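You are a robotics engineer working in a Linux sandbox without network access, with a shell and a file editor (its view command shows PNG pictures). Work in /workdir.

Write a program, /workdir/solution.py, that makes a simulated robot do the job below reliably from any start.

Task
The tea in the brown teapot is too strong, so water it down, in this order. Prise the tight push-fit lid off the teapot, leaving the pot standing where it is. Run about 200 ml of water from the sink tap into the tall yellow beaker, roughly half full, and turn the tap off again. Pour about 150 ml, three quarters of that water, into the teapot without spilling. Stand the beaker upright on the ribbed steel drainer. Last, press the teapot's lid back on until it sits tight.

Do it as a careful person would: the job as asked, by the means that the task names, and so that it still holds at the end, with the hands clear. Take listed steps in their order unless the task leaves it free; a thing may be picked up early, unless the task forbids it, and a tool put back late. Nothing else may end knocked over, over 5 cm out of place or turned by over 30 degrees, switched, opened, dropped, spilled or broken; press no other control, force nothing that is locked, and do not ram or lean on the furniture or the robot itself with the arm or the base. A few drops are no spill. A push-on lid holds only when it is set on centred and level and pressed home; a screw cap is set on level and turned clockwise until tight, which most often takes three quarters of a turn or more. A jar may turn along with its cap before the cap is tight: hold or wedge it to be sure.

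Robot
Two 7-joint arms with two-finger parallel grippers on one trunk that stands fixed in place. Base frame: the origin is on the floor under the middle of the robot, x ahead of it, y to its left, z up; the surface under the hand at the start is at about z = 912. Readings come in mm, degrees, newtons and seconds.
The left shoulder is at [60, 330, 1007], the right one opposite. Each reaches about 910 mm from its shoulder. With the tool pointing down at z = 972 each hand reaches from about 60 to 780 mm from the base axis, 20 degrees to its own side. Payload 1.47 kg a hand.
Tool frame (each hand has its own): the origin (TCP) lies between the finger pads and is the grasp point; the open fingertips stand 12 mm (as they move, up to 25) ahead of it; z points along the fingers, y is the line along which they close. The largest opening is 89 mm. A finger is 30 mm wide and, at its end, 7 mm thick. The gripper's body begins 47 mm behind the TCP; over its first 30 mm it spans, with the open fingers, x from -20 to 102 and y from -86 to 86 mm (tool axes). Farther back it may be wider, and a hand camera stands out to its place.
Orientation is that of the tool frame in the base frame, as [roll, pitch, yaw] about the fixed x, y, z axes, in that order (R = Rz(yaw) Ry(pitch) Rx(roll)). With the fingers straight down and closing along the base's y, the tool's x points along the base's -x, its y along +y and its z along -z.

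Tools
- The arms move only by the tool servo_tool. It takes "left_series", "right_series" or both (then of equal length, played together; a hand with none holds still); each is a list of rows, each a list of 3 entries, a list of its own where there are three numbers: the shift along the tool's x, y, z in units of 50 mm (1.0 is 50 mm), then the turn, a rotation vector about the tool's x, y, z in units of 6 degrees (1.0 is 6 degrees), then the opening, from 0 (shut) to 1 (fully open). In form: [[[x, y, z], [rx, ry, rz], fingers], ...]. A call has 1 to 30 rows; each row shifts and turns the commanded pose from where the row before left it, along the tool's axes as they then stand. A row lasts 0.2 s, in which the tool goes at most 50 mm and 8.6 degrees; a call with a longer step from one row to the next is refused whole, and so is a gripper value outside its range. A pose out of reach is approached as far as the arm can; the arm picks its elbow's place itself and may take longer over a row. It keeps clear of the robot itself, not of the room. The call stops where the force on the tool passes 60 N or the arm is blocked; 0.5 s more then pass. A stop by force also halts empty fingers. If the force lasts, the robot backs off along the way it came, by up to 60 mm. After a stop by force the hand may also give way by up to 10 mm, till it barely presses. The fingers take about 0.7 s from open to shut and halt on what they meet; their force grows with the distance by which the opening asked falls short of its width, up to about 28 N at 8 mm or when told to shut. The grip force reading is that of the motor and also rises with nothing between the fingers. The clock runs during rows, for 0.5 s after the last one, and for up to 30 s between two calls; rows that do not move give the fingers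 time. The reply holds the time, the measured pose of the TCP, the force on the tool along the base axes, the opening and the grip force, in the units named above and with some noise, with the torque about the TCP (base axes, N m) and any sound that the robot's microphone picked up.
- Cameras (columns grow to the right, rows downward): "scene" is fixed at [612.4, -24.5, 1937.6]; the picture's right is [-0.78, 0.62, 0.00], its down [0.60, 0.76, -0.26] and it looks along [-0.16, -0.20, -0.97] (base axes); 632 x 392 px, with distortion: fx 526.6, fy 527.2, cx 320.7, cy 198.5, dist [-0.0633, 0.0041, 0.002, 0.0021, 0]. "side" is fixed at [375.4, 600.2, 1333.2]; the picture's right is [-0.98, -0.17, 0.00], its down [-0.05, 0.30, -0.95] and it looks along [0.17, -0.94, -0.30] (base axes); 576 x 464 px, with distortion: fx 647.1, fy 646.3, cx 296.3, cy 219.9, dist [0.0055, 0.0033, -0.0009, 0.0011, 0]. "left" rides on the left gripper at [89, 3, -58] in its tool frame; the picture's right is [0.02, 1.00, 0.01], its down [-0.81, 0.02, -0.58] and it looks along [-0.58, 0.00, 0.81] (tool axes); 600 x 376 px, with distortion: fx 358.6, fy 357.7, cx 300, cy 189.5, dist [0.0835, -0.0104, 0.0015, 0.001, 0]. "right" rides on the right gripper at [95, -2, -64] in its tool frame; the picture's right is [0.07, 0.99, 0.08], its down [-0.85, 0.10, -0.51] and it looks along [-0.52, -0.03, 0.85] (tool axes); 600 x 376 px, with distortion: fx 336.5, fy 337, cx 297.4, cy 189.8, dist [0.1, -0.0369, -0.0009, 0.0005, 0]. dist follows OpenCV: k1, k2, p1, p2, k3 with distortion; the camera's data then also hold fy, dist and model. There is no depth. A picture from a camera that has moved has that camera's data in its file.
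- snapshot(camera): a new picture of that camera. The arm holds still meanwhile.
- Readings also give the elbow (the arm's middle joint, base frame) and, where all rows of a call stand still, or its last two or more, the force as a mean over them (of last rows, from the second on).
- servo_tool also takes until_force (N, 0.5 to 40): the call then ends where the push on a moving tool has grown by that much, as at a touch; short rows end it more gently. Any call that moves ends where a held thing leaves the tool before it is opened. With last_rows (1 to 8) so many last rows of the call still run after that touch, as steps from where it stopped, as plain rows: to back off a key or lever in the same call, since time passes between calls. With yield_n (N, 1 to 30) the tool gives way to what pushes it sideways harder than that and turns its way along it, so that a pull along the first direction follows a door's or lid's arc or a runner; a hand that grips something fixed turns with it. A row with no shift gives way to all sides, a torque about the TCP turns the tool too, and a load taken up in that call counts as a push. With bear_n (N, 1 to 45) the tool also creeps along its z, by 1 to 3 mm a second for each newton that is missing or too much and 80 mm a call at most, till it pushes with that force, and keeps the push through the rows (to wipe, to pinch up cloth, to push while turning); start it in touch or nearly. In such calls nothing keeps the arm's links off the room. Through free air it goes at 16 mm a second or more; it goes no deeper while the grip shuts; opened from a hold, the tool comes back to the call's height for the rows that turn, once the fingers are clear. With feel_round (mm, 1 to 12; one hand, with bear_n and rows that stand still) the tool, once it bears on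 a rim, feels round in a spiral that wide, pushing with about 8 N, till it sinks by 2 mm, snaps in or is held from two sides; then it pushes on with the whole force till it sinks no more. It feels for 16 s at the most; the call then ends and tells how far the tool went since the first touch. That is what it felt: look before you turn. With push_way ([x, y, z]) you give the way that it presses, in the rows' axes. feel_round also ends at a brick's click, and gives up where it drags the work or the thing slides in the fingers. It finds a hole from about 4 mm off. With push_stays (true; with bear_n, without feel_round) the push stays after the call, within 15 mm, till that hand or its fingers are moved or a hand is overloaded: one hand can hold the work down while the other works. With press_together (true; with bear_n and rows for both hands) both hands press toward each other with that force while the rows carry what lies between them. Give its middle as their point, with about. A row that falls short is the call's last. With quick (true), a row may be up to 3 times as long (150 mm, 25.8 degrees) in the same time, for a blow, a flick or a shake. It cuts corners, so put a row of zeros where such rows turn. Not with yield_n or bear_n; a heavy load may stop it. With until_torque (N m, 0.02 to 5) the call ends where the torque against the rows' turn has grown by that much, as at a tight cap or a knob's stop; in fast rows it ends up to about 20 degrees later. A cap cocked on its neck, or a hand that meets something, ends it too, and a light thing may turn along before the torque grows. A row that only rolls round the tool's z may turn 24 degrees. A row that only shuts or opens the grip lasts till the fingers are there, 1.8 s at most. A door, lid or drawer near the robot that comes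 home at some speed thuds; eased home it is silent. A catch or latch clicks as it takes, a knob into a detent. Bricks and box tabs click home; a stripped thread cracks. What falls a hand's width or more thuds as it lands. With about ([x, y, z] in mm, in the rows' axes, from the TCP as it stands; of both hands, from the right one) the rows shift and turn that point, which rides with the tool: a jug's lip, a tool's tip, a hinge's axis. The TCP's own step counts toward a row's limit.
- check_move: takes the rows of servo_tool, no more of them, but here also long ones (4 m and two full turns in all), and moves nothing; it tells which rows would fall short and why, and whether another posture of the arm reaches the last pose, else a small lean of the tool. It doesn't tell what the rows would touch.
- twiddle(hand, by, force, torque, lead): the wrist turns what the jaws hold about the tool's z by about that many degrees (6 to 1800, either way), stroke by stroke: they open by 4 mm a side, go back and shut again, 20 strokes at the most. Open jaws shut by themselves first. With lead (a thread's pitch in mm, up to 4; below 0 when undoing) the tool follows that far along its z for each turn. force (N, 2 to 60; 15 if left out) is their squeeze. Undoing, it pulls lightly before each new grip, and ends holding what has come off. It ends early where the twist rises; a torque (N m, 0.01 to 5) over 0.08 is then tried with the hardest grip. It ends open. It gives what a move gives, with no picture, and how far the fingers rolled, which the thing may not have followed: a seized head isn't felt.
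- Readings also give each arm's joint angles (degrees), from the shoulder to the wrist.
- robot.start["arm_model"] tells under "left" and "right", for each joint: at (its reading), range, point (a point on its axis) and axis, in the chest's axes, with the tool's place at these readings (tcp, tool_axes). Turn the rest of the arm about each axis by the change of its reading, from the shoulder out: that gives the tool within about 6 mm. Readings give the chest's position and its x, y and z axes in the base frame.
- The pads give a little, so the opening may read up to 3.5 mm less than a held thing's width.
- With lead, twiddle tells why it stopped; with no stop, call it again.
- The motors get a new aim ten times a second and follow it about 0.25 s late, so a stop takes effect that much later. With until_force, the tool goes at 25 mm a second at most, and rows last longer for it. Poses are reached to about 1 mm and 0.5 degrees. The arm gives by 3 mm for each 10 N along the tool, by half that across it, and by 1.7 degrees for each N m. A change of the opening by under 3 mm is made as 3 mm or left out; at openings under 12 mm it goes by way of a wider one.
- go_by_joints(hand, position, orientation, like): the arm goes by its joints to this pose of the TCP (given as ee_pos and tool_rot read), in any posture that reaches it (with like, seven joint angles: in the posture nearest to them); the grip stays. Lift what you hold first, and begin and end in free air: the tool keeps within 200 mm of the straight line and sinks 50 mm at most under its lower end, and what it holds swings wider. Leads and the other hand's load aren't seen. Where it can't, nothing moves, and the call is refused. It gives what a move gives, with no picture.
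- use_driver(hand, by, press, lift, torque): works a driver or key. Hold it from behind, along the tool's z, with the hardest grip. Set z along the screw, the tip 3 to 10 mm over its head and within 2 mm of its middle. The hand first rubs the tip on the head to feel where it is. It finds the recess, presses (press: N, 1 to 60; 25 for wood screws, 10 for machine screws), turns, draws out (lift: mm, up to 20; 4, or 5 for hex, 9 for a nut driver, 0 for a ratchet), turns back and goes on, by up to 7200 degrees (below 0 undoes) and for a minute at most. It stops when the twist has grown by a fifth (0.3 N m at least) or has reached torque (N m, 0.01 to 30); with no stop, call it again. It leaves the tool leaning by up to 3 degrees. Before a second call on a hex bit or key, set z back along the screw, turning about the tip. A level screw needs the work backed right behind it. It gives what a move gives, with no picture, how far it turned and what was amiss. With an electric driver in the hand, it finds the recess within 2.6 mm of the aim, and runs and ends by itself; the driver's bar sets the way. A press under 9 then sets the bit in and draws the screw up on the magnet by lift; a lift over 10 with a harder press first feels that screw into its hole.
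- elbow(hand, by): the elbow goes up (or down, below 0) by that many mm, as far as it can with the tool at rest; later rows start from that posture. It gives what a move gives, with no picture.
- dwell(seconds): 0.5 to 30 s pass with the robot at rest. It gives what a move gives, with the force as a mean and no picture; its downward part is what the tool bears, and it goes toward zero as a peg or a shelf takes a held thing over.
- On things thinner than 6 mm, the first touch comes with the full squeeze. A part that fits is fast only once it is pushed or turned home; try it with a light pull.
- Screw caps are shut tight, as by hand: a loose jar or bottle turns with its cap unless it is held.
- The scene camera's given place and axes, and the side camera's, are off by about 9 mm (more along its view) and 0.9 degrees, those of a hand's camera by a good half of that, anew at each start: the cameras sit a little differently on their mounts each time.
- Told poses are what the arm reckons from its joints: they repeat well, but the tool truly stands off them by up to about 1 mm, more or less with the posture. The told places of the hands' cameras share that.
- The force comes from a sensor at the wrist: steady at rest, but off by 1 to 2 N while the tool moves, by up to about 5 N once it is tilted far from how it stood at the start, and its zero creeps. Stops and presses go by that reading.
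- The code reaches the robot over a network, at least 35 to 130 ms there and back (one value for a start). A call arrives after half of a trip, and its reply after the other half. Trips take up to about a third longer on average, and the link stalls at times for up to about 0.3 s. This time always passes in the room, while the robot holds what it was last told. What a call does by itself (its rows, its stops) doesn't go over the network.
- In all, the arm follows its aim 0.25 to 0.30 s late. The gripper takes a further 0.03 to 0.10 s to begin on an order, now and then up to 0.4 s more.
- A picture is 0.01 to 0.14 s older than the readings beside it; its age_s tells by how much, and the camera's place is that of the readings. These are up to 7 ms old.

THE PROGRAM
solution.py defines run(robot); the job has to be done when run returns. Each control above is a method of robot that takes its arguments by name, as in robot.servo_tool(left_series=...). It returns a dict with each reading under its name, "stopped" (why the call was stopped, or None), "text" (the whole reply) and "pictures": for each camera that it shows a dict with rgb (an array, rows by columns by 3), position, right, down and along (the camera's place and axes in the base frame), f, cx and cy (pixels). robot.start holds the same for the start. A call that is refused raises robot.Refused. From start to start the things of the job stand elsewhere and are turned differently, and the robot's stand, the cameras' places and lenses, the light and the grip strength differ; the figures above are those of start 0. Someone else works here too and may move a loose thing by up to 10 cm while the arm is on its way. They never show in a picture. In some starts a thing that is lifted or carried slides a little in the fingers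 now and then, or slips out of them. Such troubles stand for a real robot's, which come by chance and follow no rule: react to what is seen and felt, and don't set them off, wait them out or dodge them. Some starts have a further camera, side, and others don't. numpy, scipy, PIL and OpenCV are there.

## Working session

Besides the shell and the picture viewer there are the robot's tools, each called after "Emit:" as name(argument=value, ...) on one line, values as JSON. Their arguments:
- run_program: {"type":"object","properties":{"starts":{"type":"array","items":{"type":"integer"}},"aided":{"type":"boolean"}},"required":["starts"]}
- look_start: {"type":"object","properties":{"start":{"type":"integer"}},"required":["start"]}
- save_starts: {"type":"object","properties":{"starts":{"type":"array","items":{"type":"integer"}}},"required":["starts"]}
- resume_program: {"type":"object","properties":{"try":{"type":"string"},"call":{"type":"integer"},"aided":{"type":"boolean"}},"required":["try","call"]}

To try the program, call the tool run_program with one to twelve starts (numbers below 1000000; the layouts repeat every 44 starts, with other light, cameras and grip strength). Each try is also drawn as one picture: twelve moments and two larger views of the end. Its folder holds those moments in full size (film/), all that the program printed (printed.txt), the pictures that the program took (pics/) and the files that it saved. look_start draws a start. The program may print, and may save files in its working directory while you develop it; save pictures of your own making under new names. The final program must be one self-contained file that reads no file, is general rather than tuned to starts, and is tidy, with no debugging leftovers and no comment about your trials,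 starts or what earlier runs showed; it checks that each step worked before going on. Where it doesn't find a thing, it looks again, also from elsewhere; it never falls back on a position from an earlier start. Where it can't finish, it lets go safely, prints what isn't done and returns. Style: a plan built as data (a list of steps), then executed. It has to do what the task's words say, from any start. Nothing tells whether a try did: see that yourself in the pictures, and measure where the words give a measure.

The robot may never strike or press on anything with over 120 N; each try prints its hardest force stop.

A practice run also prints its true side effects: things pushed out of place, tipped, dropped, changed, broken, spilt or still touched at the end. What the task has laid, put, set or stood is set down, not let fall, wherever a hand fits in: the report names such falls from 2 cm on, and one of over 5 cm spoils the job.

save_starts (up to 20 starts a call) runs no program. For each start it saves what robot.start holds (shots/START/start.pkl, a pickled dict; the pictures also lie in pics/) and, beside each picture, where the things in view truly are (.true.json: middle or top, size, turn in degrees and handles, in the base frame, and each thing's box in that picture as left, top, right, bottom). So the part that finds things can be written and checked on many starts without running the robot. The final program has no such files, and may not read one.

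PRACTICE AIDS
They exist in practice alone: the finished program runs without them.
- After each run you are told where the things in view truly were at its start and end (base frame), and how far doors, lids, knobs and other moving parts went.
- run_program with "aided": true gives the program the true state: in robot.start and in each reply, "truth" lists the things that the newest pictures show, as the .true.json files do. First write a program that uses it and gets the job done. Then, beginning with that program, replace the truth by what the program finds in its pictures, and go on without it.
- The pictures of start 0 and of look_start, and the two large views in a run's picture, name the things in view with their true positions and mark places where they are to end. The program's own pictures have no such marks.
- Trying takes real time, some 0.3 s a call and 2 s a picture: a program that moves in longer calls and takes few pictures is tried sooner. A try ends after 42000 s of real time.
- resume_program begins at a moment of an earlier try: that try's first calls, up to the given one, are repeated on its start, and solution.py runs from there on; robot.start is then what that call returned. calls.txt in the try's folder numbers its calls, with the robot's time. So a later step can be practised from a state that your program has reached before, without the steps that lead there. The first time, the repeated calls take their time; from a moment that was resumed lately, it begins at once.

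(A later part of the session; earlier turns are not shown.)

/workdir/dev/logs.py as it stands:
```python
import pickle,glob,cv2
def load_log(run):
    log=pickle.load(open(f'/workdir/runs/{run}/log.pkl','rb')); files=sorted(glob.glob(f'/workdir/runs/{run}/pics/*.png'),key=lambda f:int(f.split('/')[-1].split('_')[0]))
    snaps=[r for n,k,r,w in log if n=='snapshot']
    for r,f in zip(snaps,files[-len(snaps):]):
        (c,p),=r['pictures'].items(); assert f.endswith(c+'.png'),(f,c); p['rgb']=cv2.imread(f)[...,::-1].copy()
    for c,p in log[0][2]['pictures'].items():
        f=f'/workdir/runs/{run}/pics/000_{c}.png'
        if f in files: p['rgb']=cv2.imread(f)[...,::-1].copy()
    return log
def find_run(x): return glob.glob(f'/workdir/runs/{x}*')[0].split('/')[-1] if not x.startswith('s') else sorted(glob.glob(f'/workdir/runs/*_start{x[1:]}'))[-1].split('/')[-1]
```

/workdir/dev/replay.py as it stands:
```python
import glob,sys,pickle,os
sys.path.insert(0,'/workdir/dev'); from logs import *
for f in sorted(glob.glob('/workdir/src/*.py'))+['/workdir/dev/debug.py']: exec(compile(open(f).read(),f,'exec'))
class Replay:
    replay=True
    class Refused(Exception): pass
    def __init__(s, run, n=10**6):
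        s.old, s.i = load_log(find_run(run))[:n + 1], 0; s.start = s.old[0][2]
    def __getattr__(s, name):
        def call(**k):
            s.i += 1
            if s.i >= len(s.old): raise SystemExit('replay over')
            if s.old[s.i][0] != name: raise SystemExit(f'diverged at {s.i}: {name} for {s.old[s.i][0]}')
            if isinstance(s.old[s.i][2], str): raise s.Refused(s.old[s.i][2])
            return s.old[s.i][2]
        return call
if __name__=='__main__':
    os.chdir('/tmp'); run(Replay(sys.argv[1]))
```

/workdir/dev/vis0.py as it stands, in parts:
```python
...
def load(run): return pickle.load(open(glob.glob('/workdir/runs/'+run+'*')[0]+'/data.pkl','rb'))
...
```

```bash
cd /workdir && ls runs/036_start1102 runs/036_start1102/film; cat dev/calls.py; wc -l src/*.py
```

```text
runs/036_start1102:
calls.txt
film
film.png
log.pkl
pics
printed.txt
solution.py
states.pkl
trace.txt

runs/036_start1102/film:
00_0s.png
01_17s.png
02_35s.png
03_52s.png
04_71s.png
05_87s.png
06_115s.png
07_139s.png
08_169s.png
09_203s.png
10_243s.png
11_282s.png
import sys,pickle;sys.path.insert(0,'/workdir/dev')
from logs import find_run
import numpy as np
np.set_printoptions(precision=1,suppress=True,linewidth=200)
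log=pickle.load(open(f'/workdir/runs/{find_run(sys.argv[1])}/log.pkl','rb'))
for i in eval(sys.argv[2]):
    if i>=len(log): break
    n,k,r,w=log[i]
    if isinstance(r,str): print(i,n,r); continue
    h=k.get('hand') or ('left' if 'left_series' in k else 'right'); T={t['name']:t for t in r.get('truth') or []}
    print(i,n[:5],h[0],r.get('t'),r.get(h+'_ee_pos'),r.get(h+'_contact_force'),r.get(h+'_grip_width'),r.get('heard') or '',(r.get('stopped') or '')[11:int(sys.argv[4]) if len(sys.argv)>4 else 17],*[(x,np.array(T[x]['centre']).astype(int).tolist(),T[x].get('tilt')) for x in sys.argv[3].split(',') if x in T])
  120 src/a_base.py
   93 src/b_arm.py
  112 src/c_shapes.py
   97 src/d_view.py
  142 src/e_hand.py
  101 src/f_world.py
  227 src/g_plan.py
  158 src/h_find.py
  193 src/i_eyes.py
  146 src/j_strokes.py
  605 src/k_job.py
 1994 total
```

```bash
cd /workdir && python dev/calls.py 036_start1102 "range(100,118)" "dinner plate,steel basin" 2>&1 | cut -c1-260; cat runs/036_start1102/trace.txt | cut -c1-220 | sed -n 95,135p
```

```text
100 servo r 167.3 [549.8, -229.7, 1159.8] [-0.9, -0.3, 0.0] 88.8   ('dinner plate', [554, -530, 1049], 76)
101 snaps r None None None None   ('dinner plate', [554, -530, 1049], 76)
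102 servo r 169.5 [379.1, -340.8, 1309.4] [-0.5, -0.3, 0.2] 88.8   ('dinner plate', [554, -530, 1049], 76)
103 servo l 172.9 [628.7, 157.0, 1137.3] [-0.2, -0.1, -2.5] 69.6   ('dinner plate', [554, -530, 1049], 76)
104 servo l 178.1 [602.7, -141.9, 1137.8] [-0.4, 0.0, -2.3] 69.6   ('dinner plate', [554, -530, 1049], 76)
105 go_by r 181.6 [545.0, -409.3, 1297.7] [-0.9, -0.2, 0.8] 88.8   ('dinner plate', [554, -530, 1049], 76)
106 go_by r 182.8 [550.2, -492.5, 1263.5] [-1.2, -0.3, 1.0] 88.8   ('dinner plate', [565, -405, 1050], 76)
107 go_by r 184.5 [550.4, -384.3, 1272.5] [-1.6, -1.0, -0.3] 88.8   ('dinner plate', [554, -530, 1049], 76)
108 go_by r 186.2 [386.2, -270.2, 1151.0] [-1.3, -1.6, -1.3] 88.8   ('dinner plate', [554, -530, 1049], 76)
109 go_by r 190.9 [305.9, -421.7, 1187.4] [-1.9, -1.1, -1.2] 88.8   ('dinner plate', [553, -566, 1049], 76)
110 servo r 191.8 [307.5, -421.9, 1187.2] [-1.8, -1.2, -1.0] 88.8   ('dinner plate', [553, -566, 1049], 76)
111 snaps r None None None None   ('dinner plate', [553, -566, 1049], 76)
112 snaps r None None None None   ('dinner plate', [553, -566, 1049], 76)
113 servo l 195.4 [604.6, -136.9, 1100.9] [-0.6, 0.0, -2.5] 69.6   ('dinner plate', [553, -566, 1049], 76)
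114 snaps r None None None None   ('dinner plate', [553, -566, 1049], 76)
115 snaps r None None None None   ('dinner plate', [553, -566, 1049], 76)
116 servo l 198.2 [605.4, -139.9, 1080.7] [-0.5, -0.1, -2.5] 69.6   ('dinner plate', [553, -566, 1049], 76)
117 snaps r None None None None   ('dinner plate', [553, -566, 1049], 76)
  .sight 155 teapot right True [ 584.5 -205.   909.8] stand 2 (array([-0.8,  1.2,  0.8]), 0)
  .sight 157 teapot right True [ 584.5 -205.1  909.8] stand 2 (array([-0.8,  1.1,  0.8]), 0)
  # 159 ['touch_pot'] servo_tool right stopped in row 7 (right hand): force l None [0.0, 0.1, 0.7]
  # 160 ['press_home'] servo_tool right  snap [-3.2, 0.1, 13.5]
== 163 clear_hands 279.8 water 49
Done.
```

```bash
cd /workdir && cat src/a_base.py src/b_arm.py src/c_shapes.py src/e_hand.py src/g_plan.py
```

```text
"""Water down the tea: lid off, fill the beaker at the tap, pour, beaker down, lid on.

Lengths are in mm, angles in degrees, forces in N and volumes in ml. The job is the
list PLAN at the end of this file.
"""
import contextlib
import copy
import itertools
import re
import warnings
from dataclasses import dataclass

import cv2
import numpy as np
from scipy import ndimage
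from scipy.optimize import least_squares
from scipy.spatial.transform import Rotation

HANDS = ("left", "right")
UP = np.array([0.0, 0.0, 1.0])
FULL_OPENING = 89.0


class Failed(Exception):
    """A step did not work."""


class Moved(Failed):
    """A thing is no longer where it was seen."""


class Missing(Failed):
    """A thing was not found."""


class NoWay(Failed):
    """No free way was found for a move."""


class Refused(Failed):
    """The robot did not make a move as it was asked to."""


# ---------------------------------------------------------------- geometry

def turn(vector):
    return Rotation.from_rotvec(np.radians(vector)).as_matrix()


def turn_vector(matrix):
    return np.degrees(Rotation.from_matrix(matrix).as_rotvec())


def pose(place, axes=None):
    result = np.eye(4)
    result[:3, 3] = place
    if axes is not None:
        result[:3, :3] = axes
    return result


def shifted(frame, by):
    return pose(by) @ frame


def turned(frame, point, vector):
    axes = turn(vector)
    return pose(point - axes @ point, axes) @ frame


def carry(frame, points):
    return np.asarray(points, float) @ frame[:3, :3].T + frame[:3, 3]


def length(vectors):
    return np.sqrt(np.sum(np.square(vectors), axis=-1))


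def unit(vectors):
    return vectors / np.maximum(length(vectors), 1e-9)[..., None]


def heading(azimuth):
    angle = np.radians(azimuth)
    return np.stack([np.cos(angle), np.sin(angle), 0 * angle], axis=-1)


def azimuth_of(vector):
    return np.degrees(np.arctan2(vector[1], vector[0]))


def aim(azimuth, pitch, roll=0.0):
    """Tool axes with the fingers along an azimuth, pitched down, and the camera on top."""
    level = np.array([[0.0, 0, 1], [0, -1, 0], [1, 0, 0]])
    return turn(UP * azimuth) @ turn([0, pitch, 0]) @ level @ turn(UP * roll)


def trace(frames, mm=20.0, degrees=5.0):
    """Poses along straight lines through the frames, without the first."""
    result = []
    for start, end in zip(frames, frames[1:]):
        shift = end[:3, 3] - start[:3, 3]
        twist = turn_vector(start[:3, :3].T @ end[:3, :3])
        count = int(np.ceil(max(length(shift) / mm, length(twist) / degrees, 1)))
        parts = np.arange(1, count + 1) / count
        result += [pose(start[:3, 3] + part * shift, start[:3, :3] @ axes)
                   for part, axes in zip(parts, turn(np.outer(parts, twist)))]
    return result


def beads(knots, spacing):
    """Rows spaced evenly along a polyline; columns after the third go along with it."""
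    knots = np.asarray(knots, float)
    run = np.r_[0, np.cumsum(length(np.diff(knots[:, :3], axis=0)))]
    at = np.linspace(0, run[-1], int(run[-1] / spacing) + 2)
    return np.column_stack([np.interp(at, run, column) for column in knots.T])


def carry_balls(frame, balls):
    return np.column_stack([carry(frame, balls[:, :3]), balls[:, 3]])


# ---------------------------------------------------------------- the arms

# Balls that fill each link: (joints that carry it, joint at its origin, joint whose axis runs
# along it, joint whose axis is its side), then rows of (across, side, along, radius).
LINK_BALLS = [
    ((1, 1, 0, 1), [(0, 0, -170, 55), (0, 0, -90, 52), (0, -5, 0, 60)]),
    ((2, 1, 2, 1), [(0, -68, 0, 55), (0, -65, 60, 48), (0, -32, 115, 48), (0, 0, 165, 48)]),
    ((3, 3, 2, 3), [(-45, 0, -80, 46), (-22, 0, -40, 48), (0, 0, 0, 54)]),
    ((4, 3, 4, 3), [(0, 58, 0, 50), (-35, 62, 35, 45), (-68, 50, 75, 44),
                    (-77, 22, 120, 44), (-77, 0, 160, 45)]),
    ((5, 4, 4, 5), [(0, 0, -150, 44), (0, 20, -118, 40), (0, 52, -88, 35), (0, 70, -48, 37),
                    (0, 64, 0, 45)]),
    ((6, 5, 6, 5), [(0, 0, 0, 50), (-38, 0, 0, 48), (-76, 0, 0, 47), (-42, 0, 32, 42),
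                    (-76, 0, 45, 41)]),
]
PALM_BALLS = [(0, 0, -170, 41), (0, 42, -170, 14), (0, 16, -132, 40), (0, -16, -132, 40),
              (0, 22, -98, 34), (0, -22, -98, 34), (0, 28, -66, 27), (0, -28, -66, 27),
              (0, 0, -72, 27), (-42, 0, -112, 22), (-42, 0, -92, 22), (58, 0, -110, 16)]
# One finger's balls, shut and fully open.
FINGER_BALLS = np.array([
    [(8, 3, 17, 8), (-8, 3, 17, 8), (8, 6, 2, 9), (-8, 6, 2, 9), (0, 12, -20, 17),
     (0, 40, -50, 14)],
    [(8, 48, 5, 8), (-8, 48, 5, 8), (8, 51, -10, 9), (-8, 51, -10, 9), (0, 56, -34, 17),
     (0, 74, -66, 14)]], float)


class Arm:
    """Kinematics and bulk of one arm, for whole batches of postures."""

    def __init__(self, model, chest, camera):
        self.zero = np.array(model["at"])
        self.low, self.high = np.array(model["range"]).T
        self.points = carry(chest, model["point"])
        self.axes = unit(np.array(model["axis"]) @ chest[:3, :3].T)
        self.tool = chest @ pose(model["tcp"], turn(turn_vector(np.array(model["tool_axes"]).T)))
        self.shoulder = self.points[0]
        self.camera = camera
        self.cross = np.array([np.cross(np.eye(3), axis) for axis in self.axes])
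        outward = np.sign(self.axes[0, 2])
        carriers, balls = [], []
        for (carrier, origin, along, side), rows in LINK_BALLS:
            along, side = outward * self.axes[along], self.axes[side]
            frame = pose(self.points[origin], np.column_stack([np.cross(side, along), -outward * side, along]))
            balls.append(carry_balls(frame, np.array(rows, float)))
            carriers += [carrier] * len(rows)
        self.link_balls, self.carriers = np.vstack(balls), np.array(carriers)

    def motions(self, joints):
        """How each link has moved from the model's posture: (postures, 8, 4, 4)."""
        angle = np.radians(joints - self.zero)[..., None, None]
        step = np.tile(np.eye(4), (len(joints), 7, 1, 1))
        step[..., :3, :3] += np.sin(angle) * self.cross + (1 - np.cos(angle)) * (self.cross @ self.cross)
        step[..., :3, 3] = self.points - (step[..., :3, :3] @ self.points[..., None])[..., 0]
        chain = np.tile(np.eye(4), (len(joints), 8, 1, 1))
        for joint in range(7):
            chain[:, joint + 1] = chain[:, joint] @ step[:, joint]
        return chain

    def tools(self, joints):
        return self.motions(joints)[:, 7] @ self.tool

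    def approach(self, joints, goals, rounds):
        """Move toward the goal poses by the least joint motion, as the servo does."""
        for _ in range(rounds):
            chain = self.motions(joints)
            tool = chain[:, 7] @ self.tool
            axes = (chain[:, :7, :3, :3] @ self.axes[..., None])[..., 0]
            points = (chain[:, :7, :3, :3] @ self.points[..., None])[..., 0] + chain[:, :7, :3, 3]
            rates = np.concatenate([np.cross(axes, tool[:, None, :3, 3] - points) / 1000, axes], axis=2)
            twist = turn_vector(goals[:, :3, :3] @ tool[:, :3, :3].transpose(0, 2, 1))
            error = np.hstack([(goals[:, :3, 3] - tool[:, :3, 3]) / 1000, np.radians(twist)])
            square = rates.transpose(0, 2, 1) @ rates + 2e-5 * np.eye(6)
            step = np.degrees(rates @ np.linalg.solve(square, error[..., None]))[..., 0]
            step /= np.maximum(np.abs(step).max(axis=1, keepdims=True) / 25, 1)
            joints = np.clip(joints + step, self.low, self.high)
        return joints, length(error) * 1000

    def hand_balls(self, opening):
        """The gripper's balls in the tool frame; the first eight are the fingertips."""
        part = opening / FULL_OPENING
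        finger = FINGER_BALLS[0] + (FINGER_BALLS[1] - FINGER_BALLS[0]) * [part, part, part ** 2, part]
        fingers = np.stack([finger, finger * [1, -1, 1, 1]], axis=1).reshape(-1, 4)
        return np.vstack([fingers, PALM_BALLS, np.r_[self.camera + [4, 0, -14], 25]])

    def balls(self, joints, hand_balls):
        """Centres (postures, balls, 3) and radii of the links' balls, then the hand's."""
        chain = self.motions(joints)
        frames = np.concatenate([chain, chain[:, 7:] @ self.tool], axis=1)
        frames = frames[:, np.r_[self.carriers, [8] * len(hand_balls)].astype(int)]
        balls = np.vstack([self.link_balls, hand_balls])
        return np.einsum("nbij,bj->nbi", frames[..., :3, :3], balls[:, :3]) + frames[..., :3, 3], balls[:, 3]


# ---------------------------------------------------------------- the things' shapes

# Profiles are (radius, height) in a frame at the middle of the thing's foot.
POT_PROFILE = np.array([(48, 0), (74, 44), (73.4, 56), (66.6, 93), (46, 120)], float)
LID_PROFILE = np.array([(43.3, 1), (42.3, 7), (10, 14)], float)
BEAKER_PROFILE = np.array([(30, 0), (36.9, 125)], float)
POT_HEIGHT, MOUTH_RADIUS = 120.0, 40.0
LID_SEAT_HEIGHT, LID_HEIGHT, LID_RADIUS, KNOB_HEIGHT, KNOB_WIDTH = 119.0, 34.0, 43.0, 24.0, 25.0
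BEAKER_HEIGHT, BEAKER_RADIUS, BEAKER_WALL, BEAKER_FLOOR = 125.0, 36.9, 2.0, 5.0
# Tubes are rows of (x, y, z, radius). The pot's spout points along its x.
POT_SPOUT = [(75, 0, 55, 18), (98, 0, 68, 14), (116, 0, 112, 11)]
POT_HANDLE = [(-70, 0, 98, 8), (-100, 0, 100, 8), (-116, 0, 80, 8), (-112, 0, 55, 8), (-78, 0, 35, 8)]

# The sink's frame is at the tap's foot, with x toward the wall and y toward the bowl.
TAP_COLUMN = [(0, 0, 14, 20.5), (0, 0, 76, 20.5)]
TAP_RISER = [(0, 0, 92, 11.5), (0, 0, 233, 11.5)]
LEVER_HUB = [(0, -26, 54, 17), (0, -66, 54, 17)]
LEVER_ROD = [(0, -60, 75, 5.5), (0, -66, 156, 5.5)]
LEVER_PIVOT, LEVER_HANDLE, LEVER_WIDTH = np.array([0, -64.5, 54]), np.array([0, -64.5, 139]), 12.0
OUTLET = np.array([180.0, 0.0, 180.0])
TAP_NECK = [(90 - 90 * np.cos(a), 0, 233 + 90 * np.sin(a), 11.5) for a in np.linspace(0, np.pi, 19)]
TAP_NECK += [(*OUTLET + 10 * UP, 12.5)]
# Rectangles and boxes are (least x, most x, least y, most y[, least z, most z]).
BOWL = (-412, -42, 46, 477)
FREE_DRAINER = (-402, -20, -314, 8)
DRAIN = (-196, 261, -158)
RIBS_X = np.linspace(-368, -55, 8)
KITCHEN = {
    "drainer and worktop": (-500, 300, -1500, BOWL[2], -900, 0),
    "far worktop": (-500, 300, BOWL[3], 1500, -900, 0),
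    "bowl's front": (-500, BOWL[0], 0, 500, -900, 0),
    "bowl's back": (BOWL[1], 300, 0, 500, -900, 0),
    "cupboards": (-1500, 300, -1500, 1500, -900, -80),
    "dish rack": (-360, -28, -900, -316, 0, 138),
    "plates, low": (-335, -55, -900, -358, 0, 215),
    "plates, middle": (-308, -82, -900, -362, 0, 255),
    "plates, high": (-268, -122, -900, -366, 0, 280),
    "scouring pads": (8, 300, -900, -225, 0, 142),
    "washing-up liquid": (-8, 300, 128, 204, 0, 260),
    "hand wash": (-36, 300, 260, 400, 0, 260),
    "things beyond the bowl": (-480, 300, 530, 1500, 0, 300),
    "curtain": (35, 300, -1500, 1500, 262, 1500),
    "sill and wall": (65, 600, -1500, 1500, -900, 1500),
    "wall cupboard over the rack": (-290, 300, -1500, -480, 470, 1500),
    "left worktop": (-1500, 300, 530, 1500, -900, 20),
    "right worktop": (-1500, 300, -1500, -520, -900, 40),
    "left cupboards": (-1500, 300, 720, 1500, -900, 1500),
    "right cupboards": (-1500, 300, -1500, -750, -900, 1500),
}
# These are in the base frame: the camera's pole, and where the kitchen may be till the sink is found.
POLE = (-180, -85, -75, 45, 0, 2500)
UNSEEN_KITCHEN = [(230, 2000, -2000, 2000, 0, 1190), (620, 2000, -2000, 2000, 0, 2500),
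                  (-2000, 2000, 640, 2000, 0, 2500), (-2000, 2000, -2000, -680, 0, 2500),
                  (400, 2000, -2000, -430, 1400, 2500)]


def ring(radius, height, count=48):
    return radius * heading(np.arange(count) * 360 / count) + height * UP


def lathe(profile, count=48):
    return np.vstack([ring(radius, height, count) for radius, height in profile])


def hull_outline(corners, eye, count=90):
    """Points and outward normals along the outline of a convex body seen from the eye."""
    middle = corners.mean(axis=0)
    ahead = unit(middle - eye)
    plane = np.linalg.svd(ahead[None])[2][1:]
    flat = (corners - eye) @ plane.T / ((corners - eye) @ ahead)[:, None]
    order = cv2.convexHull((flat * 1000).astype(np.float32), returnPoints=False)[:, 0]
    after = np.roll(order, -1)
    run = np.r_[0, np.cumsum(length(flat[after] - flat[order]))]
    part, side = np.modf(np.interp((np.arange(count) + 0.5) / count * run[-1], run, np.arange(len(run))))
    start, end = corners[order[side.astype(int)]], corners[after[side.astype(int)]]
    points = start + part[:, None] * (end - start)
    normals = unit(np.cross(end - start, points - eye))
    return points, normals * np.sign(np.sum(normals * (points - middle), axis=1))[:, None]


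def tube_outline(tube, eye):
    """Points along both edges of a tube seen from the eye, and the edges' directions."""
    along = unit(np.gradient(tube[:, :3], axis=0))
    out = unit(np.cross(along, tube[:, :3] - eye)) * tube[:, 3:]
    return np.concatenate([tube[:, :3] + out, tube[:, :3] - out], axis=-2), np.vstack([along, along])


def ball_ring(radius, height, size, count):
    return np.column_stack([ring(radius, height, count), np.full(count, size)])


def beaker_bore(height):
    return np.interp(height, *BEAKER_PROFILE.T[::-1]) - BEAKER_WALL


def beaker_cells():
    """The middles of the cubes of 8 cubic mm that fill the beaker."""
    cells = np.mgrid[-37:38:2, -37:38:2, BEAKER_FLOOR + 1:BEAKER_HEIGHT:2].reshape(3, -1).T
    cells = cells[length(cells[:, :2]) < beaker_bore(cells[:, 2])]
    return cells + np.random.default_rng(0).uniform(-1, 1, cells.shape)


BEAKER_CELLS = beaker_cells()
# Spout and handle look alike from above, so room is left for both on either side.
POT_ARMS = np.vstack([beads(POT_SPOUT, 14), beads(POT_HANDLE, 14)])
POT_BALLS = np.vstack([(0, 0, 48, 74), ball_ring(41, 86, 27, 12), ball_ring(39, 113, 7, 20),
                       POT_ARMS, POT_ARMS * [-1, 1, 1, 1]])
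LID_BALLS = np.vstack([(0, 0, 22, 13), ball_ring(35, 16, 8, 16)])
BEAKER_BALLS = np.vstack([(0, 0, 42, 33), (0, 0, 66, 34), (0, 0, 90, 35), ball_ring(21, 19, 10, 8),
                          ball_ring(27, 116, 11, 10)])


# ---------------------------------------------------------------- working the robot

def between_fingers(frame):
    """The nearest frame, in the tool's, of a round thing that the fingers are shut on."""
    return pose(frame[:3, 3] * [1, 0, 1], turn([0, np.degrees(np.arctan2(frame[0, 2], frame[2, 2])), 0]))


class Link:
    """The robot's controls, with the latest readings and the sounds heard so far."""

    def __init__(self, robot):
        self.robot, self.readings, self.sounds = robot, dict(robot.start), []

    def call(self, control, **arguments):
        try:
            reply = getattr(self.robot, control)(**arguments)
        except self.robot.Refused as refusal:
            raise Refused(f"{control} was refused: {refusal}") from refusal
        self.readings.update(reply)
        if reply.get("heard"):
< truncated lines 348-400 >
...tep[:3, 3] / 50).tolist(), (turn_vector(step[:3, :3]) / 6).tolist(),
                 self.asked / FULL_OPENING] for step in steps]
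        for first in range(0, len(rows), 30):
            series = {f"{self.name}_series": rows[first:first + 30]}
            stopped = self.link.call("servo_tool", **series, **options)["stopped"]
            self.check_load()
            if stopped:
                return stopped
        return None

    def check_load(self):
        if self.load and self.width() < self.load.width - 12:
            lost = self.load
            self.release(FULL_OPENING)
            lost.fallen = True
            raise Failed(f"the {lost.name} slipped out of the fingers")

    def feel(self, frames, mm=40.0, degrees=7.0, start=None, **options):
        """Move through the frames; tells why the move was stopped, if it was."""
        path = [self.tool() if start is None else start]
        path += trace(path + list(frames), mm, degrees)
        return self.send([np.linalg.inv(a) @ b for a, b in zip(path, path[1:])], **options)

    def glide(self, frames, mm=40.0, degrees=7.0, **options):
        """Move through the frames in free air."""
        stopped = self.feel(frames, mm, degrees, **options)
        if stopped or length((self.tool() - frames[-1])[:3, 3]) > 12:
            raise Failed(f"the {self.name} hand did not get there: {stopped or 'it fell short'}")

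    def bear_down(self, force):
        self.send([np.eye(4)] * 8, bear_n=force, push_way=(-self.tool()[2, :3]).tolist())

    def back_out(self):
        """Leave a tight place by the shifts noted on the way in."""
        shifts, self.way_out = self.way_out, []
        if shifts:
            self.glide([shifted(self.tool(), shift) for shift in np.cumsum(shifts, axis=0)], mm=22)

    def grip(self, opening):
        if opening != self.asked:
            self.asked = opening
            self.send([np.eye(4)] * 3)

    def swing(self, joints):
        """Go to a posture by the joints."""
        goal = self.arm.tools(joints[None])[0]
        with warnings.catch_warnings():
            warnings.simplefilter("ignore")
            angles = Rotation.from_matrix(goal[:3, :3]).as_euler("xyz", degrees=True)
        reply = self.link.call("go_by_joints", hand=self.name, position=goal[:3, 3].tolist(),
                               orientation=angles.tolist(), like=joints.tolist())
        self.check_load()
        if reply["stopped"] or np.abs(self.joints() - joints).max() > 15:
            raise Refused(f"the {self.name} arm did not take the posture: {reply['stopped']}")

    def take(self, thing):
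        self.grip(0.0)
        if abs(self.width() - thing.width) > 5:
            self.grip(min(thing.width + 25, FULL_OPENING))
            raise Failed(f"the fingers did not shut on the {thing.name}")
        thing.frame = between_fingers(np.linalg.inv(self.tool()) @ thing.frame)
        thing.hand, thing.handled, self.load = self, True, thing

    def release(self, opening):
        if self.load:
            self.load.frame, self.load.hand = self.load.pose(), None
        self.load = None
        self.grip(opening)


# ---------------------------------------------------------------- planning moves

LEAST_GAP, LINK_MARGIN, JOINT_MARGIN = 5.0, 12.0, 6.0
WRIST, WRIST_REACH = (0, 0, -247), 722.0
# Moves by the joints keep the upper arm from leaning back farther than this.
SHOULDER_BACK = -40.0
DETOURS = [None, 0, (-130, 0, 0), 80, (-250, 0, 60), (-100, 150, 40), (60, 0, 120)]
SEED_POSTURES = np.random.default_rng(1).uniform([-60, -40, -70, 25, -170, -60, -170],
                                                 [90, 60, 70, 130, 170, 130, 170], (24, 7))


@dataclass
class Stroke:
    """One way to do something: the poses that the tool passes, and how little that way is liked."""
    frames: list
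    cost: float = 0.0
    note: object = None


def ball_gaps(points, balls):
    if not len(balls):
        return np.full(points.shape[:-1], np.inf)
    squares = np.sum(points ** 2, axis=-1)[..., None] - 2 * points @ balls[:, :3].T + np.sum(balls[:, :3] ** 2, axis=1)
    return (np.sqrt(np.abs(squares)) - balls[:, 3]).min(axis=-1)


def box_gaps(points, boxes):
    beyond = np.maximum(boxes[:, ::2] - points[..., None, :], points[..., None, :] - boxes[:, 1::2])
    return length(np.maximum(beyond, 0)).min(axis=-1)


class Planner:
    """Finds postures and ways for one arm that keep clear of the room and of the robot."""

    def __init__(self, world, hand, opening=None, without=()):
        self.hand, self.arm = hand, hand.arm
        self.hand_balls = hand.arm.hand_balls(hand.width() if opening is None else opening)
        self.own = len(self.arm.link_balls) + len(self.hand_balls)
        if hand.load:
            without = [*without, hand.load.name]
            self.hand_balls = np.vstack([self.hand_balls, carry_balls(hand.load.frame, hand.load.balls)])
        self.balls = np.vstack([world.balls(without), world.reserved, world.other(hand).bulk() + [0, 0, 0, 8]])
        self.boxes = [(np.linalg.inv(frame), boxes) for frame, boxes in world.boxes()]
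        carriers = np.r_[self.arm.carriers, [8] * len(self.hand_balls)]
        self.pairs = np.nonzero(carriers[:, None] + 3 <= carriers)
        self.margins = np.where(carriers < 8, LINK_MARGIN, 0.0) - 1000.0 * (carriers == 1)
        self.random = np.random.default_rng(int(hand.link.readings["t"] * 10))

    def room(self, points):
        return np.min([ball_gaps(points, self.balls)]
                      + [box_gaps(carry(frame, points), boxes) for frame, boxes in self.boxes], axis=0)

    def promise(self, stroke):
        """A quick estimate of a stroke's cost, from the gripper's gap and the wrist's distance."""
        centres = np.array([carry(frame, self.hand_balls[:, :3]) for frame in stroke.frames])
        gaps = (self.room(centres) - self.hand_balls[:, 3]).min(axis=0)
        stretch = max(length(carry(frame, WRIST) - self.arm.shoulder) for frame in stroke.frames)
        if gaps.min() < LEAST_GAP or stretch > WRIST_REACH:
            return np.inf
        strains = [(35 - gaps[:self.own - len(self.arm.link_balls)].min()) / 15, (stretch - WRIST_REACH + 50) / 40]
        return stroke.cost + np.sum(np.maximum(strains, 0) ** 2)

    def ranked(self, strokes):
        promises = [self.promise(stroke) for stroke in strokes]
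        return [strokes[index] for index in np.argsort(promises) if np.isfinite(promises[index])]

    def gaps(self, joints):
        """Per posture, the least gap round arm and load, and round the arm alone."""
        if len(joints) > 200:
            return np.hstack([self.gaps(joints[:200]), self.gaps(joints[200:])])
        centres, radii = self.arm.balls(joints, self.hand_balls)
        gaps = self.room(centres) - radii - self.margins
        a, b = self.pairs
        inner = (length(centres[:, a] - centres[:, b]) - radii[a] - radii[b]).min(axis=1) - LINK_MARGIN
        return np.minimum([gaps.min(axis=1), gaps[:, :self.own].min(axis=1)], inner)

    def slack(self, joints):
        return np.minimum(joints - self.arm.low, self.arm.high - joints).min(axis=1)

    def follow(self, ways, which, joints, least=LEAST_GAP):
        """Run each posture along its way; gives the costs (infinite if barred) and the last postures."""
        paths = {index: [ways[index][0], *trace(ways[index], 25, 8)] for index in set(which)}
        ends = np.array([len(paths[index]) for index in which])
        joints, worst = joints.copy(), np.zeros(len(joints))
        for step in range(max(ends, default=0)):
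            going = np.flatnonzero(np.isfinite(worst) & (step < ends))
            if not len(going):
                break
            goals = np.array([paths[index][step] for index in which[going]])
            after, error = self.arm.approach(joints[going], goals, 4)
            (gap, arm_gap), slack = self.gaps(after), self.slack(after)
            jump = np.abs(after - joints[going]).max(axis=1)
            strains = [(35 - arm_gap) / 15, (20 - gap) / 10, (25 - slack) / 15, jump / 20,
                       (after[:, 3] - 130) / 20, (55 - after[:, 3]) / 10]
            cost = np.sum(np.maximum(strains, 0) ** 2, axis=0)
            cost[(error > 2) | (gap < least) | (slack < JOINT_MARGIN) | (jump > 32)] = np.inf
            joints[going], worst[going] = after, np.maximum(worst[going], cost)
        return worst, joints

    def postures(self, strokes):
        """Rows of (cost, stroke, posture at its start) for all ways found, the best first."""
        if not strokes:
            return []
        now = self.hand.joints()
        seeds = np.vstack([now, SEED_POSTURES])
        which = np.arange(len(strokes)).repeat(len(seeds))
        goals = np.array([stroke.frames[0] for stroke in strokes])[which]
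        joints, error = self.arm.approach(np.tile(seeds, (len(strokes), 1)), goals, 24)
        usable = (error < 1) & (self.slack(joints) > JOINT_MARGIN) & (joints[:, 1] > SHOULDER_BACK)
        which, joints = which[usable], joints[usable]
        costs, _ = self.follow([stroke.frames for stroke in strokes], which, joints)
        costs += np.array([stroke.cost for stroke in strokes])[which] + length(joints - now) / 200
        return [(costs[i], strokes[which[i]], joints[i]) for i in np.argsort(costs) if np.isfinite(costs[i])]

    def least_gap(self):
        """The gap to keep on leaving the present posture, which may itself be a tight one."""
        return min(LEAST_GAP, self.gaps(self.hand.joints()[None])[0, 0] - 2)

    def route(self, goal):
        """Postures with free joint moves between them from here to the goal, by two random trees."""
        start, least = self.hand.joints(), self.least_gap()

        def farthest(source, target):
            line = np.linspace(source, target, int(np.abs(target - source).max() / 2.5) + 2)
            needed = np.minimum(least + 0.6 * np.minimum(length(line - start), length(line - goal)), 20)
            barred = np.flatnonzero(self.gaps(line)[0] < needed)
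            return line[max(barred[0] - 3, 0)] if len(barred) else target

        def grow(tree, target):
            way = min(tree, key=lambda way: length(way[-1] - target))
            tree.append([*way, farthest(way[-1], target)])
            return tree[-1]

        trees, target = [[[start]], [[goal]]], goal
        for _ in range(80 if self.gaps(goal[None])[0, 0] > least else 0):
            out = grow(trees[0], target)
            back = grow(trees[1], out[-1])
            if back[-1] is out[-1]:
                way, route = (out + back[::-1] if out[0] is start else back + out[::-1]), [0]
                while route[-1] < len(way) - 1:
                    later = range(len(way) - 1, route[-1], -1)
                    route.append(next((i for i in later if farthest(way[route[-1]], way[i]) is way[i]), later[-1]))
                return [way[i] for i in route]
            trees.reverse()
            target = start + self.random.uniform() * (goal - start) + self.random.normal(0, 30, 7)
            target = np.clip(target, self.arm.low + JOINT_MARGIN, self.arm.high - JOINT_MARGIN)
            target[1] = max(target[1], SHOULDER_BACK)
        return None

    def hops(self, start, end, longest):
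        """Split a joint move into short parts in which the tool keeps near a straight line."""
        places = self.arm.tools(np.linspace(start, end, 11))[:, :3, 3]
        sag = min(places[0, 2], places[-1, 2]) - places[:, 2].min()
        bow = length(places - np.linspace(places[0], places[-1], 11)).max()
        if sag < 25 and bow < 120 and np.abs(end - start).max() < longest:
            return [end]
        return self.hops(start, (start + end) / 2, longest) + self.hops((start + end) / 2, end, longest)


def lead_in(here, there, detour):
    """The tool's way between two poses: straight, over a height, or through a shifted midpoint."""
    if detour is None:
        return [here, there]
    if np.isscalar(detour):
        top = max(here[2, 3], there[2, 3]) + detour
        return [here, *(shifted(end, (top - end[2, 3]) * UP) for end in (here, there)), there]
    half_turn = turn(turn_vector(there[:3, :3] @ here[:3, :3].T) / 2)
    return [here, pose((here + there)[:3, 3] / 2 + detour, half_turn @ here[:3, :3]), there]


def best_glide(mover, planner, strokes):
    """(cost, stroke, way there) for the best stroke that the servo reaches from the present posture."""
    joints = mover.hand.joints()[None]
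    here, best = mover.arm.tools(joints)[0], (np.inf, None, None)
    for rank, detour in enumerate(DETOURS):
        hopeful = [stroke for stroke in strokes if stroke.cost + 1.5 * rank < best[0]]
        if not hopeful:
            break
        leads = [lead_in(here, stroke.frames[0], detour) for stroke in hopeful]
        costs, starts = mover.follow(leads, np.arange(len(leads)), joints.repeat(len(leads), axis=0), mover.least_gap())
        free = np.flatnonzero(np.isfinite(costs))
        costs = 0.5 * costs + 0.2 * rank + [stroke.cost for stroke in hopeful]
        costs[free] += planner.follow([stroke.frames for stroke in hopeful], free, starts[free])[0]
        if costs.min() < best[0]:
            best = (costs.min(), hopeful[costs.argmin()], leads[costs.argmin()][1:])
    return best


def reach(world, hand, strokes, **surroundings):
    """Choose the best of the strokes, bring the hand to its start and give that stroke back.

    The surroundings are the Planner's options for the stroke itself.
    """
    hand.back_out()
    planner = Planner(world, hand, **surroundings)
    ranked = planner.ranked(strokes)
    for first in range(0, min(len(ranked), 240), 40):
        stroke = reach_one_of(world, planner, ranked[first:first + 40])
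        if stroke:
            return stroke
    raise NoWay(f"the {hand.name} hand has no free way")


def reach_one_of(world, planner, strokes):
    """Water is carried by the servo alone, since a move by the joints would tip it."""
    hand = planner.hand
    wet = hand.load is world.beaker and world.water > 0
    for longest_hop in (60, 30, 15, 0):
        mover = Planner(world, hand)
        cost, stroke, lead = best_glide(mover, planner, strokes)
        to_beat = 0 if wet or not longest_hop else cost - (1.8 if hand.load else 0.8)
        rivals = [rival for rival in strokes if rival.cost + 0.4 < to_beat]
        options = [row for row in planner.postures(rivals)[:6] if row[0] < to_beat]
        routes = ((rival, mover.route(joints)) for _, rival, joints in options)
        stroke, route = next((pair for pair in routes if pair[1]), (stroke, None))
        if route is None:
            if stroke:
                hand.glide(lead, *((22, 5) if wet else (40, 7)))
            return stroke
        with contextlib.suppress(Refused):
            for start, end in zip(route, route[1:]):
                for joints in mover.hops(start, end, longest_hop):
                    hand.swing(joints)
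            return stroke
    return None
```

```bash
cd /workdir && cat dev/postures2.py; python - <<'E'
import pickle,numpy as np
np.set_printoptions(precision=1,suppress=True,linewidth=200)
log=pickle.load(open('runs/036_start1102/log.pkl','rb'))
print(log[0][2]['arm_model']['right']['range'] if 'arm_model' in log[0][2] else log[0][0])
for i in range(102,111):
    n,k,r,w=log[i]
    print(i,n,w[-3:] if w else w, np.array(k.get('like',[0])), r.get('right_joint angles'), r.get('right_elbow'), r.get('stopped'), r.get('t'))
print(log[109][2]['text'][:900])
E
```

```text
import sys; sys.path.insert(0,'/workdir/dev')
from replay import *
rows=[]
for d in sorted(glob.glob('/workdir/runs/0[2-9]*/log.pkl')):
    log=pickle.load(open(d,'rb')); s=log[0][2]
    if 'arm_model' not in s: continue
    chest=pose(s["chest position"], np.array(s["chest axes"]).T); A={h:Arm(s['arm_model'][h],chest,np.array([92,0,-60.])) for h in HANDS}
    for i,(n,k,r,w) in enumerate(log):
        if n=='go_by_joints' and not isinstance(r,str):
            h=k['hand']; like=np.array(k['like']); e=np.abs(r[h+'_joint angles']-like).max(); a=A[h]; hb=a.hand_balls(89); c,rad=a.balls(like[None],hb); c=c[0]; car=np.r_[a.carriers,[8]*len(hb)]
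            p,q=np.nonzero(car[:,None]+3<=car); g=length(c[p]-c[q])-rad[p]-rad[q]; el=carry(a.motions(like[None])[0,3],a.points[3])*[1,1 if h=='left' else -1,1]
            rows.append((e,*el,g.min(),*like))
R=np.array(rows); np.set_printoptions(precision=0)
print(R[R[:,0]>12]); G=R[R[:,0]<=12]; print(len(G)); print(G[np.argsort(G[:,1])[:12]])
[[-175.0, 175.0], [-116.0, 118.0], [-175.0, 175.0], [-3.0, 181.0], [-175.0, 175.0], [-95.0, 178.0], [-175.0, 175.0]]
102 servo_tool ['park', 'reach', 'reach'] [0] [-3.4, -30.1, -1.6, 92.1, 4.5, 98.4, -13.6] [-41.0, -326.1, 1286.9] None 169.5
103 servo_tool ['pour', 'reach', 'reach'] [0] [-3.4, -29.9, -1.5, 91.9, 4.4, 98.5, -13.5] [-40.1, -325.9, 1286.9] None 172.9
104 servo_tool ['pour', 'reach', 'reach'] [0] [-3.4, -29.9, -1.5, 91.9, 4.4, 98.5, -13.5] [-40.1, -325.9, 1286.9] None 178.1
105 go_by_joints ['pour', 'watch_pour', 'reach'] [  8.1 -27.1  -8.5 112.9 -31.1  45.9  16.3] [8.7, -27.1, -8.9, 112.9, -31.8, 46.0, 16.9] [-25.2, -351.1, 1291.0] None 181.6
106 go_by_joints ['pour', 'watch_pour', 'reach'] [  7.4 -28.2 -19.  122.8 -46.8  28.7  17.9] [5.7, -28.1, -17.9, 123.1, -45.9, 28.1, 17.3] [-31.9, -355.1, 1289.0] None 182.8
107 go_by_joints ['pour', 'watch_pour', 'reach'] [  7.8 -27.8 -27.1 129.4 -83.6 -16.7  25.3] [8.8, -28.3, -27.7, 129.8, -82.9, -15.8, 24.5] [-33.1, -369.1, 1287.0] None 184.5
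108 go_by_joints ['pour', 'watch_pour', 'reach'] [   8.2  -27.4  -35.2  136.1 -120.4  -62.    32.6] [6.3, -26.8, -34.0, 136.3, -119.6, -62.9, 31.9] [-30.0, -369.1, 1287.9] None 186.2
109 go_by_joints ['pour', 'watch_pour', 'reach'] [  -0.6  -37.8  -61.4  142.4 -119.1  -72.3   62.5] [-50.7, -55.4, -23.8, 156.5, 68.3, 93.1, -102.9] [-92.0, -178.0, 1213.0] None 190.9
110 servo_tool ['pour', 'watch_pour', 'reach'] [0] [-50.5, -55.2, -23.7, 156.4, 68.4, 93.0, -103.0] [-91.9, -178.9, 1213.9] None 191.8
t: 190.9
left_ee_pos: [603.3, -141.0, 1137.6]
left_tool_rot: [178.4, -74.2, -58.6]
left_contact_force: [-0.6, 0.3, -2.5]
left_ft_torque: [-0.04, -0.03, 0.05]
left_grip_width: 69.6
left_grasp_force: 27.7
left_joint angles: [23.8, 16.4, 19.3, 94.8, 98.0, 15.7, -108.1]
left_elbow: [172.0, 262.0, 1274.0]
right_ee_pos: [305.9, -421.7, 1187.4]
right_tool_rot: [170.4, -88.9, 42.8]
right_contact_force: [-1.9, -1.1, -1.2]
right_ft_torque: [0.1, -0.14, -0.02]
right_grip_width: 88.8
right_grasp_force: 0.0
right_joint angles: [-50.7, -55.4, -23.8, 156.5, 68.3, 93.1, -102.9]
right_elbow: [-92.0, -178.0, 1213.0]
chest position: [-0.1, 0.2, 1007.1]
chest axes: [[1.0, 0.0, 0.0], [0.0, 1.0, 0.0], [0.0, 0.0, 1.0]]
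```

```bash
cd /workdir && cat src/i_eyes.py
```

```text
# ---------------------------------------------------------------- keeping track of things

@dataclass
class Sighting:
    """Where a camera saw a point of a standing thing. Sightings at one stand share a number."""
    thing: Thing
    view: View
    offset: np.ndarray
    seen_at: np.ndarray
    weight: np.ndarray
    stand: int = 0


class Eyes:
    """Keeps the things' places, the drainer's height and the cameras' mounts true to the pictures."""

    def __init__(self, world):
        self.world, self.sightings, self.stands = world, [], np.zeros((0, 2))
        self.told_top = world.top

    def view(self, hand, picture=None):
        return View(hand.camera, picture or hand.picture(), np.vstack([each.bulk() for each in self.world.hands]))

    def watch(self, hand, target, azimuths, elevations, distances, through=()):
        """Take a picture of the target from one of these sides, the earlier ones preferred."""
        hand.back_out()
        if not hand.load:
            hand.grip(FULL_OPENING)
        blockers = np.vstack([self.world.balls(through), self.world.reserved, self.world.other(hand).bulk()])
        squint = np.degrees(np.arcsin(-hand.lens[0, 2]))
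        strokes = []
        for choice in itertools.product(*map(enumerate, (azimuths, elevations, distances))):
            ranks, (azimuth, elevation, distance) = zip(*choice)
            axes = aim(azimuth, elevation - squint)
            eye = target - distance * axes @ hand.lens[:3, 2]
            hidden = np.max(np.linspace(45, 0, 12) - ball_gaps(np.linspace(target, eye, 12), blockers), initial=0)
            strokes.append(Stroke([pose(eye - axes @ hand.lens[:3, 3], axes)],
                                  np.dot(ranks, [0.3, 0.8, 0.4]) + hidden / 8))
        reach(self.world, hand, strokes)
        return self.view(hand)

    def unhidden(self, view, thing, frame):
        """The view without what lies before the thing or would blend with it."""
        alike = [other.bulk() + [0, 0, 0, 7 if other.hand else 0] for other in self.world.things
                 if other is not thing and other.colour == thing.colour]
        balls = np.vstack([view.robot_balls, self.world.balls([thing.name])])
        nearer = length(balls[:, :3] - view.eye()) < length(carry(frame, thing.profile[-1, 1] * UP) - view.eye()) + 15
        return view.behind(np.vstack([balls[nearer], *alike]))

    def search(self, thing, views):
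        """Look for a standing thing all over the drainer."""
        centre = self.world.drainer_middle()
        clear = [self.unhidden(view, thing, pose(centre)) for view in views]
        was = thing.frame
        for thing.frame in colour_spots(thing, clear, centre, (280, 250)):
            if any([self.sight(thing, view) for view in views]):
                return True
        thing.frame = was
        return False

    def sight_lying(self, view, centre, half):
        """Take the frame of the beaker on its side from the view; tells whether the view shows it so."""
        beaker = self.world.beaker
        clear = [self.unhidden(view, beaker, pose(centre))]
        guesses = [spot for azimuth in range(0, 360, 30)
                   for spot in colour_spots(beaker, clear, centre, half, lying(azimuth))[:1]]
        fits = [fit_outline(beaker, clear, guess, pose(carry(guess, BEAKER_HEIGHT / 2 * UP)), [30, 30, 2, 0, 0, 20])
                for guess in guesses]
        fits = [fit for fit in fits if fit.good()]
        if fits:
            beaker.frame, beaker.fallen = max(fits, key=Fit.merit).frame, True
        return bool(fits)

    def locate(self, thing, view):
        """The best fit for a standing thing round where it was."""
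        was = pose([*thing.foot()[:2], self.world.top])
        guesses = [was, *colour_spots(thing, [self.unhidden(view, thing, was)], was[:3, 3], (125, 125))]
        return max((fit_outline(thing, [self.unhidden(view, thing, guess)], guess, guess, [30, 30, 12, 0, 0, 0])
                    for guess in guesses), key=Fit.merit)

    def sight(self, thing, view):
        """Take a standing thing's place from the view; tells whether the view shows it."""
        fit = self.locate(thing, view)
        if not fit.good():
            return False
        point = fit.points.mean(axis=0)
        axes, ray = view.frame()[:3, :3], point - view.eye()
        slanting = thing is self.world.pot and thing.covered and -unit(ray)[2] < 0.98
        doubt = (np.linalg.inv(fit.firmness[:3, :3]) + np.outer(ray, ray) * (0.015 if slanting else 0.007) ** 2
                 + np.eye(3) * ((1.5 if slanting else 0.4) ** 2 + (0.001 * length(ray)) ** 2))
        weight = np.linalg.cholesky(np.linalg.inv(doubt)).T @ axes
        self.record(Sighting(thing, view, point - fit.frame[:3, 3], ray @ axes, weight), fit.frame[:2, 3])
        return True

    def record(self, sighting, place):
        """Add a sighting at the thing's last stand, or at a new one where it doesn't agree with that."""
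        earlier = [old.stand for old in self.sightings if old.thing is sighting.thing]
        before = self.adjusted().cost if earlier else 0.0
        self.sightings.append(sighting)
        if earlier and not sighting.thing.handled:
            sighting.stand = earlier[-1]
            solution = self.adjusted()
            near = length(place - self.stands[sighting.stand]) < 0.02 * length(sighting.seen_at)
            if near or solution.cost < before + 12:
                return self.adopt(solution.x, sighting)
        sighting.stand, self.stands = len(self.stands), np.vstack([self.stands, place])
        return self.adopt(self.adjusted().x, sighting)

    def adjusted(self):
        """The mounts, the drainer's height and the stands that agree best with all sightings."""
        told, offsets, seen_at, weights, stands, cameras = (np.array(column) for column in zip(*(
            (each.view.told, each.offset, each.seen_at, each.weight, each.stand, HANDS.index(each.view.camera.name))
            for each in self.sightings)))

        def misses(values):
            mounts, top, places = values[:12].reshape(2, 6), values[12], values[13:].reshape(-1, 2)
            frames = told @ np.array([nudged(np.eye(4), mount) for mount in mounts])[cameras]
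            points = np.column_stack([places[stands], np.full(len(stands), top)]) + offsets
            local = np.einsum("ni,nij->nj", points - frames[:, :3, 3], frames[:, :3, :3])
            return np.r_[np.einsum("nij,nj->ni", weights, local - seen_at).ravel(),
                         (mounts / MOUNT_DOUBT).ravel(), (top - self.told_top) / 12]

        start = np.r_[self.world.left.camera.mount, self.world.right.camera.mount, self.world.top, self.stands.ravel()]
        return least_squares(misses, start, loss="soft_l1", f_scale=3)

    def adopt(self, values, sighting):
        world, thing = self.world, sighting.thing
        world.left.camera.mount, world.right.camera.mount = values[:12].reshape(2, 6)
        world.top = world.sink[2, 3] = world.neck[2, 3] = values[12]
        self.stands = values[13:].reshape(-1, 2)
        thing.frame = pose([*self.stands[sighting.stand], world.top])
        thing.handled = thing.fallen = False
        if thing is world.pot:
            views = [old.view for old in self.sightings if old.stand == sighting.stand]
            thing.frame = self.pot_turned(thing.frame, views)
            if thing.covered:
                world.lid.frame = pose(thing.foot() + LID_SEAT_HEIGHT * UP)

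    @staticmethod
    def pot_turned(frame, views):
        frames = placements(frame, yaws=span(180, 2))
        points = POT_ARMS[:, :3] @ frames[:, :3, :3].transpose(0, 2, 1) + frame[:3, 3]
        votes = sum(view.sample(view.colours["brown"] - 0.5, view.pixels(points)).sum(axis=1) for view in views)
        return frames[ndimage.gaussian_filter1d(votes, 1.5, mode="wrap").argmax()]

    def may_be_there(self, thing, view):
        """Whether the view has the thing's colour wherever the thing should show."""
        pixels = view.pixels(carry(thing.frame, thing.body()))
        in_sight = view.sample(self.unhidden(view, thing, thing.frame).open, pixels)
        return in_sight @ (view.sample(view.colours[thing.colour], pixels) < 0.4) < 3 + 0.25 * in_sight.sum()

    def unmoved(self, thing, view, within):
        """Whether the view agrees with where the thing was thought to be."""
        was = thing.foot().copy()
        return length(thing.foot() - was) < within if self.sight(thing, view) else self.may_be_there(thing, view)

    def check_others(self, view):
        """Raise Moved if the view shows a standing thing well away from its place."""
        world = self.world
        for thing in world.things:
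            if not thing.hand and not (thing is world.lid and world.pot.covered):
                fit = self.locate(thing, view)
                aside = np.cross(fit.frame[:3, 3] - thing.foot(), unit(thing.foot() - view.eye()))
                if fit.good() and length(aside) > 12 and not self.unmoved(thing, view, 15):
                    raise Moved(f"the {thing.name} is not where it was")

    def mouth_is_open(self, view):
        """Whether the pot's mouth looks much darker than the glaze round it."""
        view, shades = view.behind(view.robot_balls), []
        for profile in ([(20, POT_HEIGHT), (33, POT_HEIGHT)], [(50, 115), (56, 107)]):
            pixels = view.pixels(carry(self.world.pot.frame, lathe(profile)))
            shades.append(view.sample(view.rgb[..., 0], pixels)[view.sample(view.open, pixels) > 0.9])
        if min(map(len, shades)) < 6:
            raise Failed("the teapot's mouth is out of sight")
        return np.percentile(shades[0], 70) < 0.7 * np.median(shades[1])

    def settle_load(self, hand, views):
        """Measure how the load lies in the fingers, where it may have slid or swung; tells whether it shows."""
        thing, tool = hand.load, hand.tool()
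        grip = tool @ pose([0, 0, KNOB_DEPTH if thing is self.world.lid else 0])
        clear = [self.unhidden(view, thing, thing.pose()) for view in views]
        square = tool @ between_fingers(thing.frame)
        fits = [fit_outline(thing, clear, square, grip, [5, 0.7, 5, 0.7, 3, 0.7], (6, 4, 3, 2, 2)),
                fit_outline(thing, clear, square, grip, [12, 0.7, 12, 0.7, 8, 0.7], (20, 14, 10, 6, 4, 3, 2, 2))]
        fit = max(fits, key=lambda fit: round(len(fit.points) / 5))
        if thing is self.world.lid:
            rolled = fit_outline(thing, clear, thing.pose(), grip, [5, 2, 5, 10, 10, 10], (14, 10, 6, 4, 3, 2, 2))
            fit = rolled if len(rolled.points) > 1.3 * len(fit.points) else fit
        if fit.good():
            thing.frame = np.linalg.inv(tool) @ fit.frame
        return fit.good()
```

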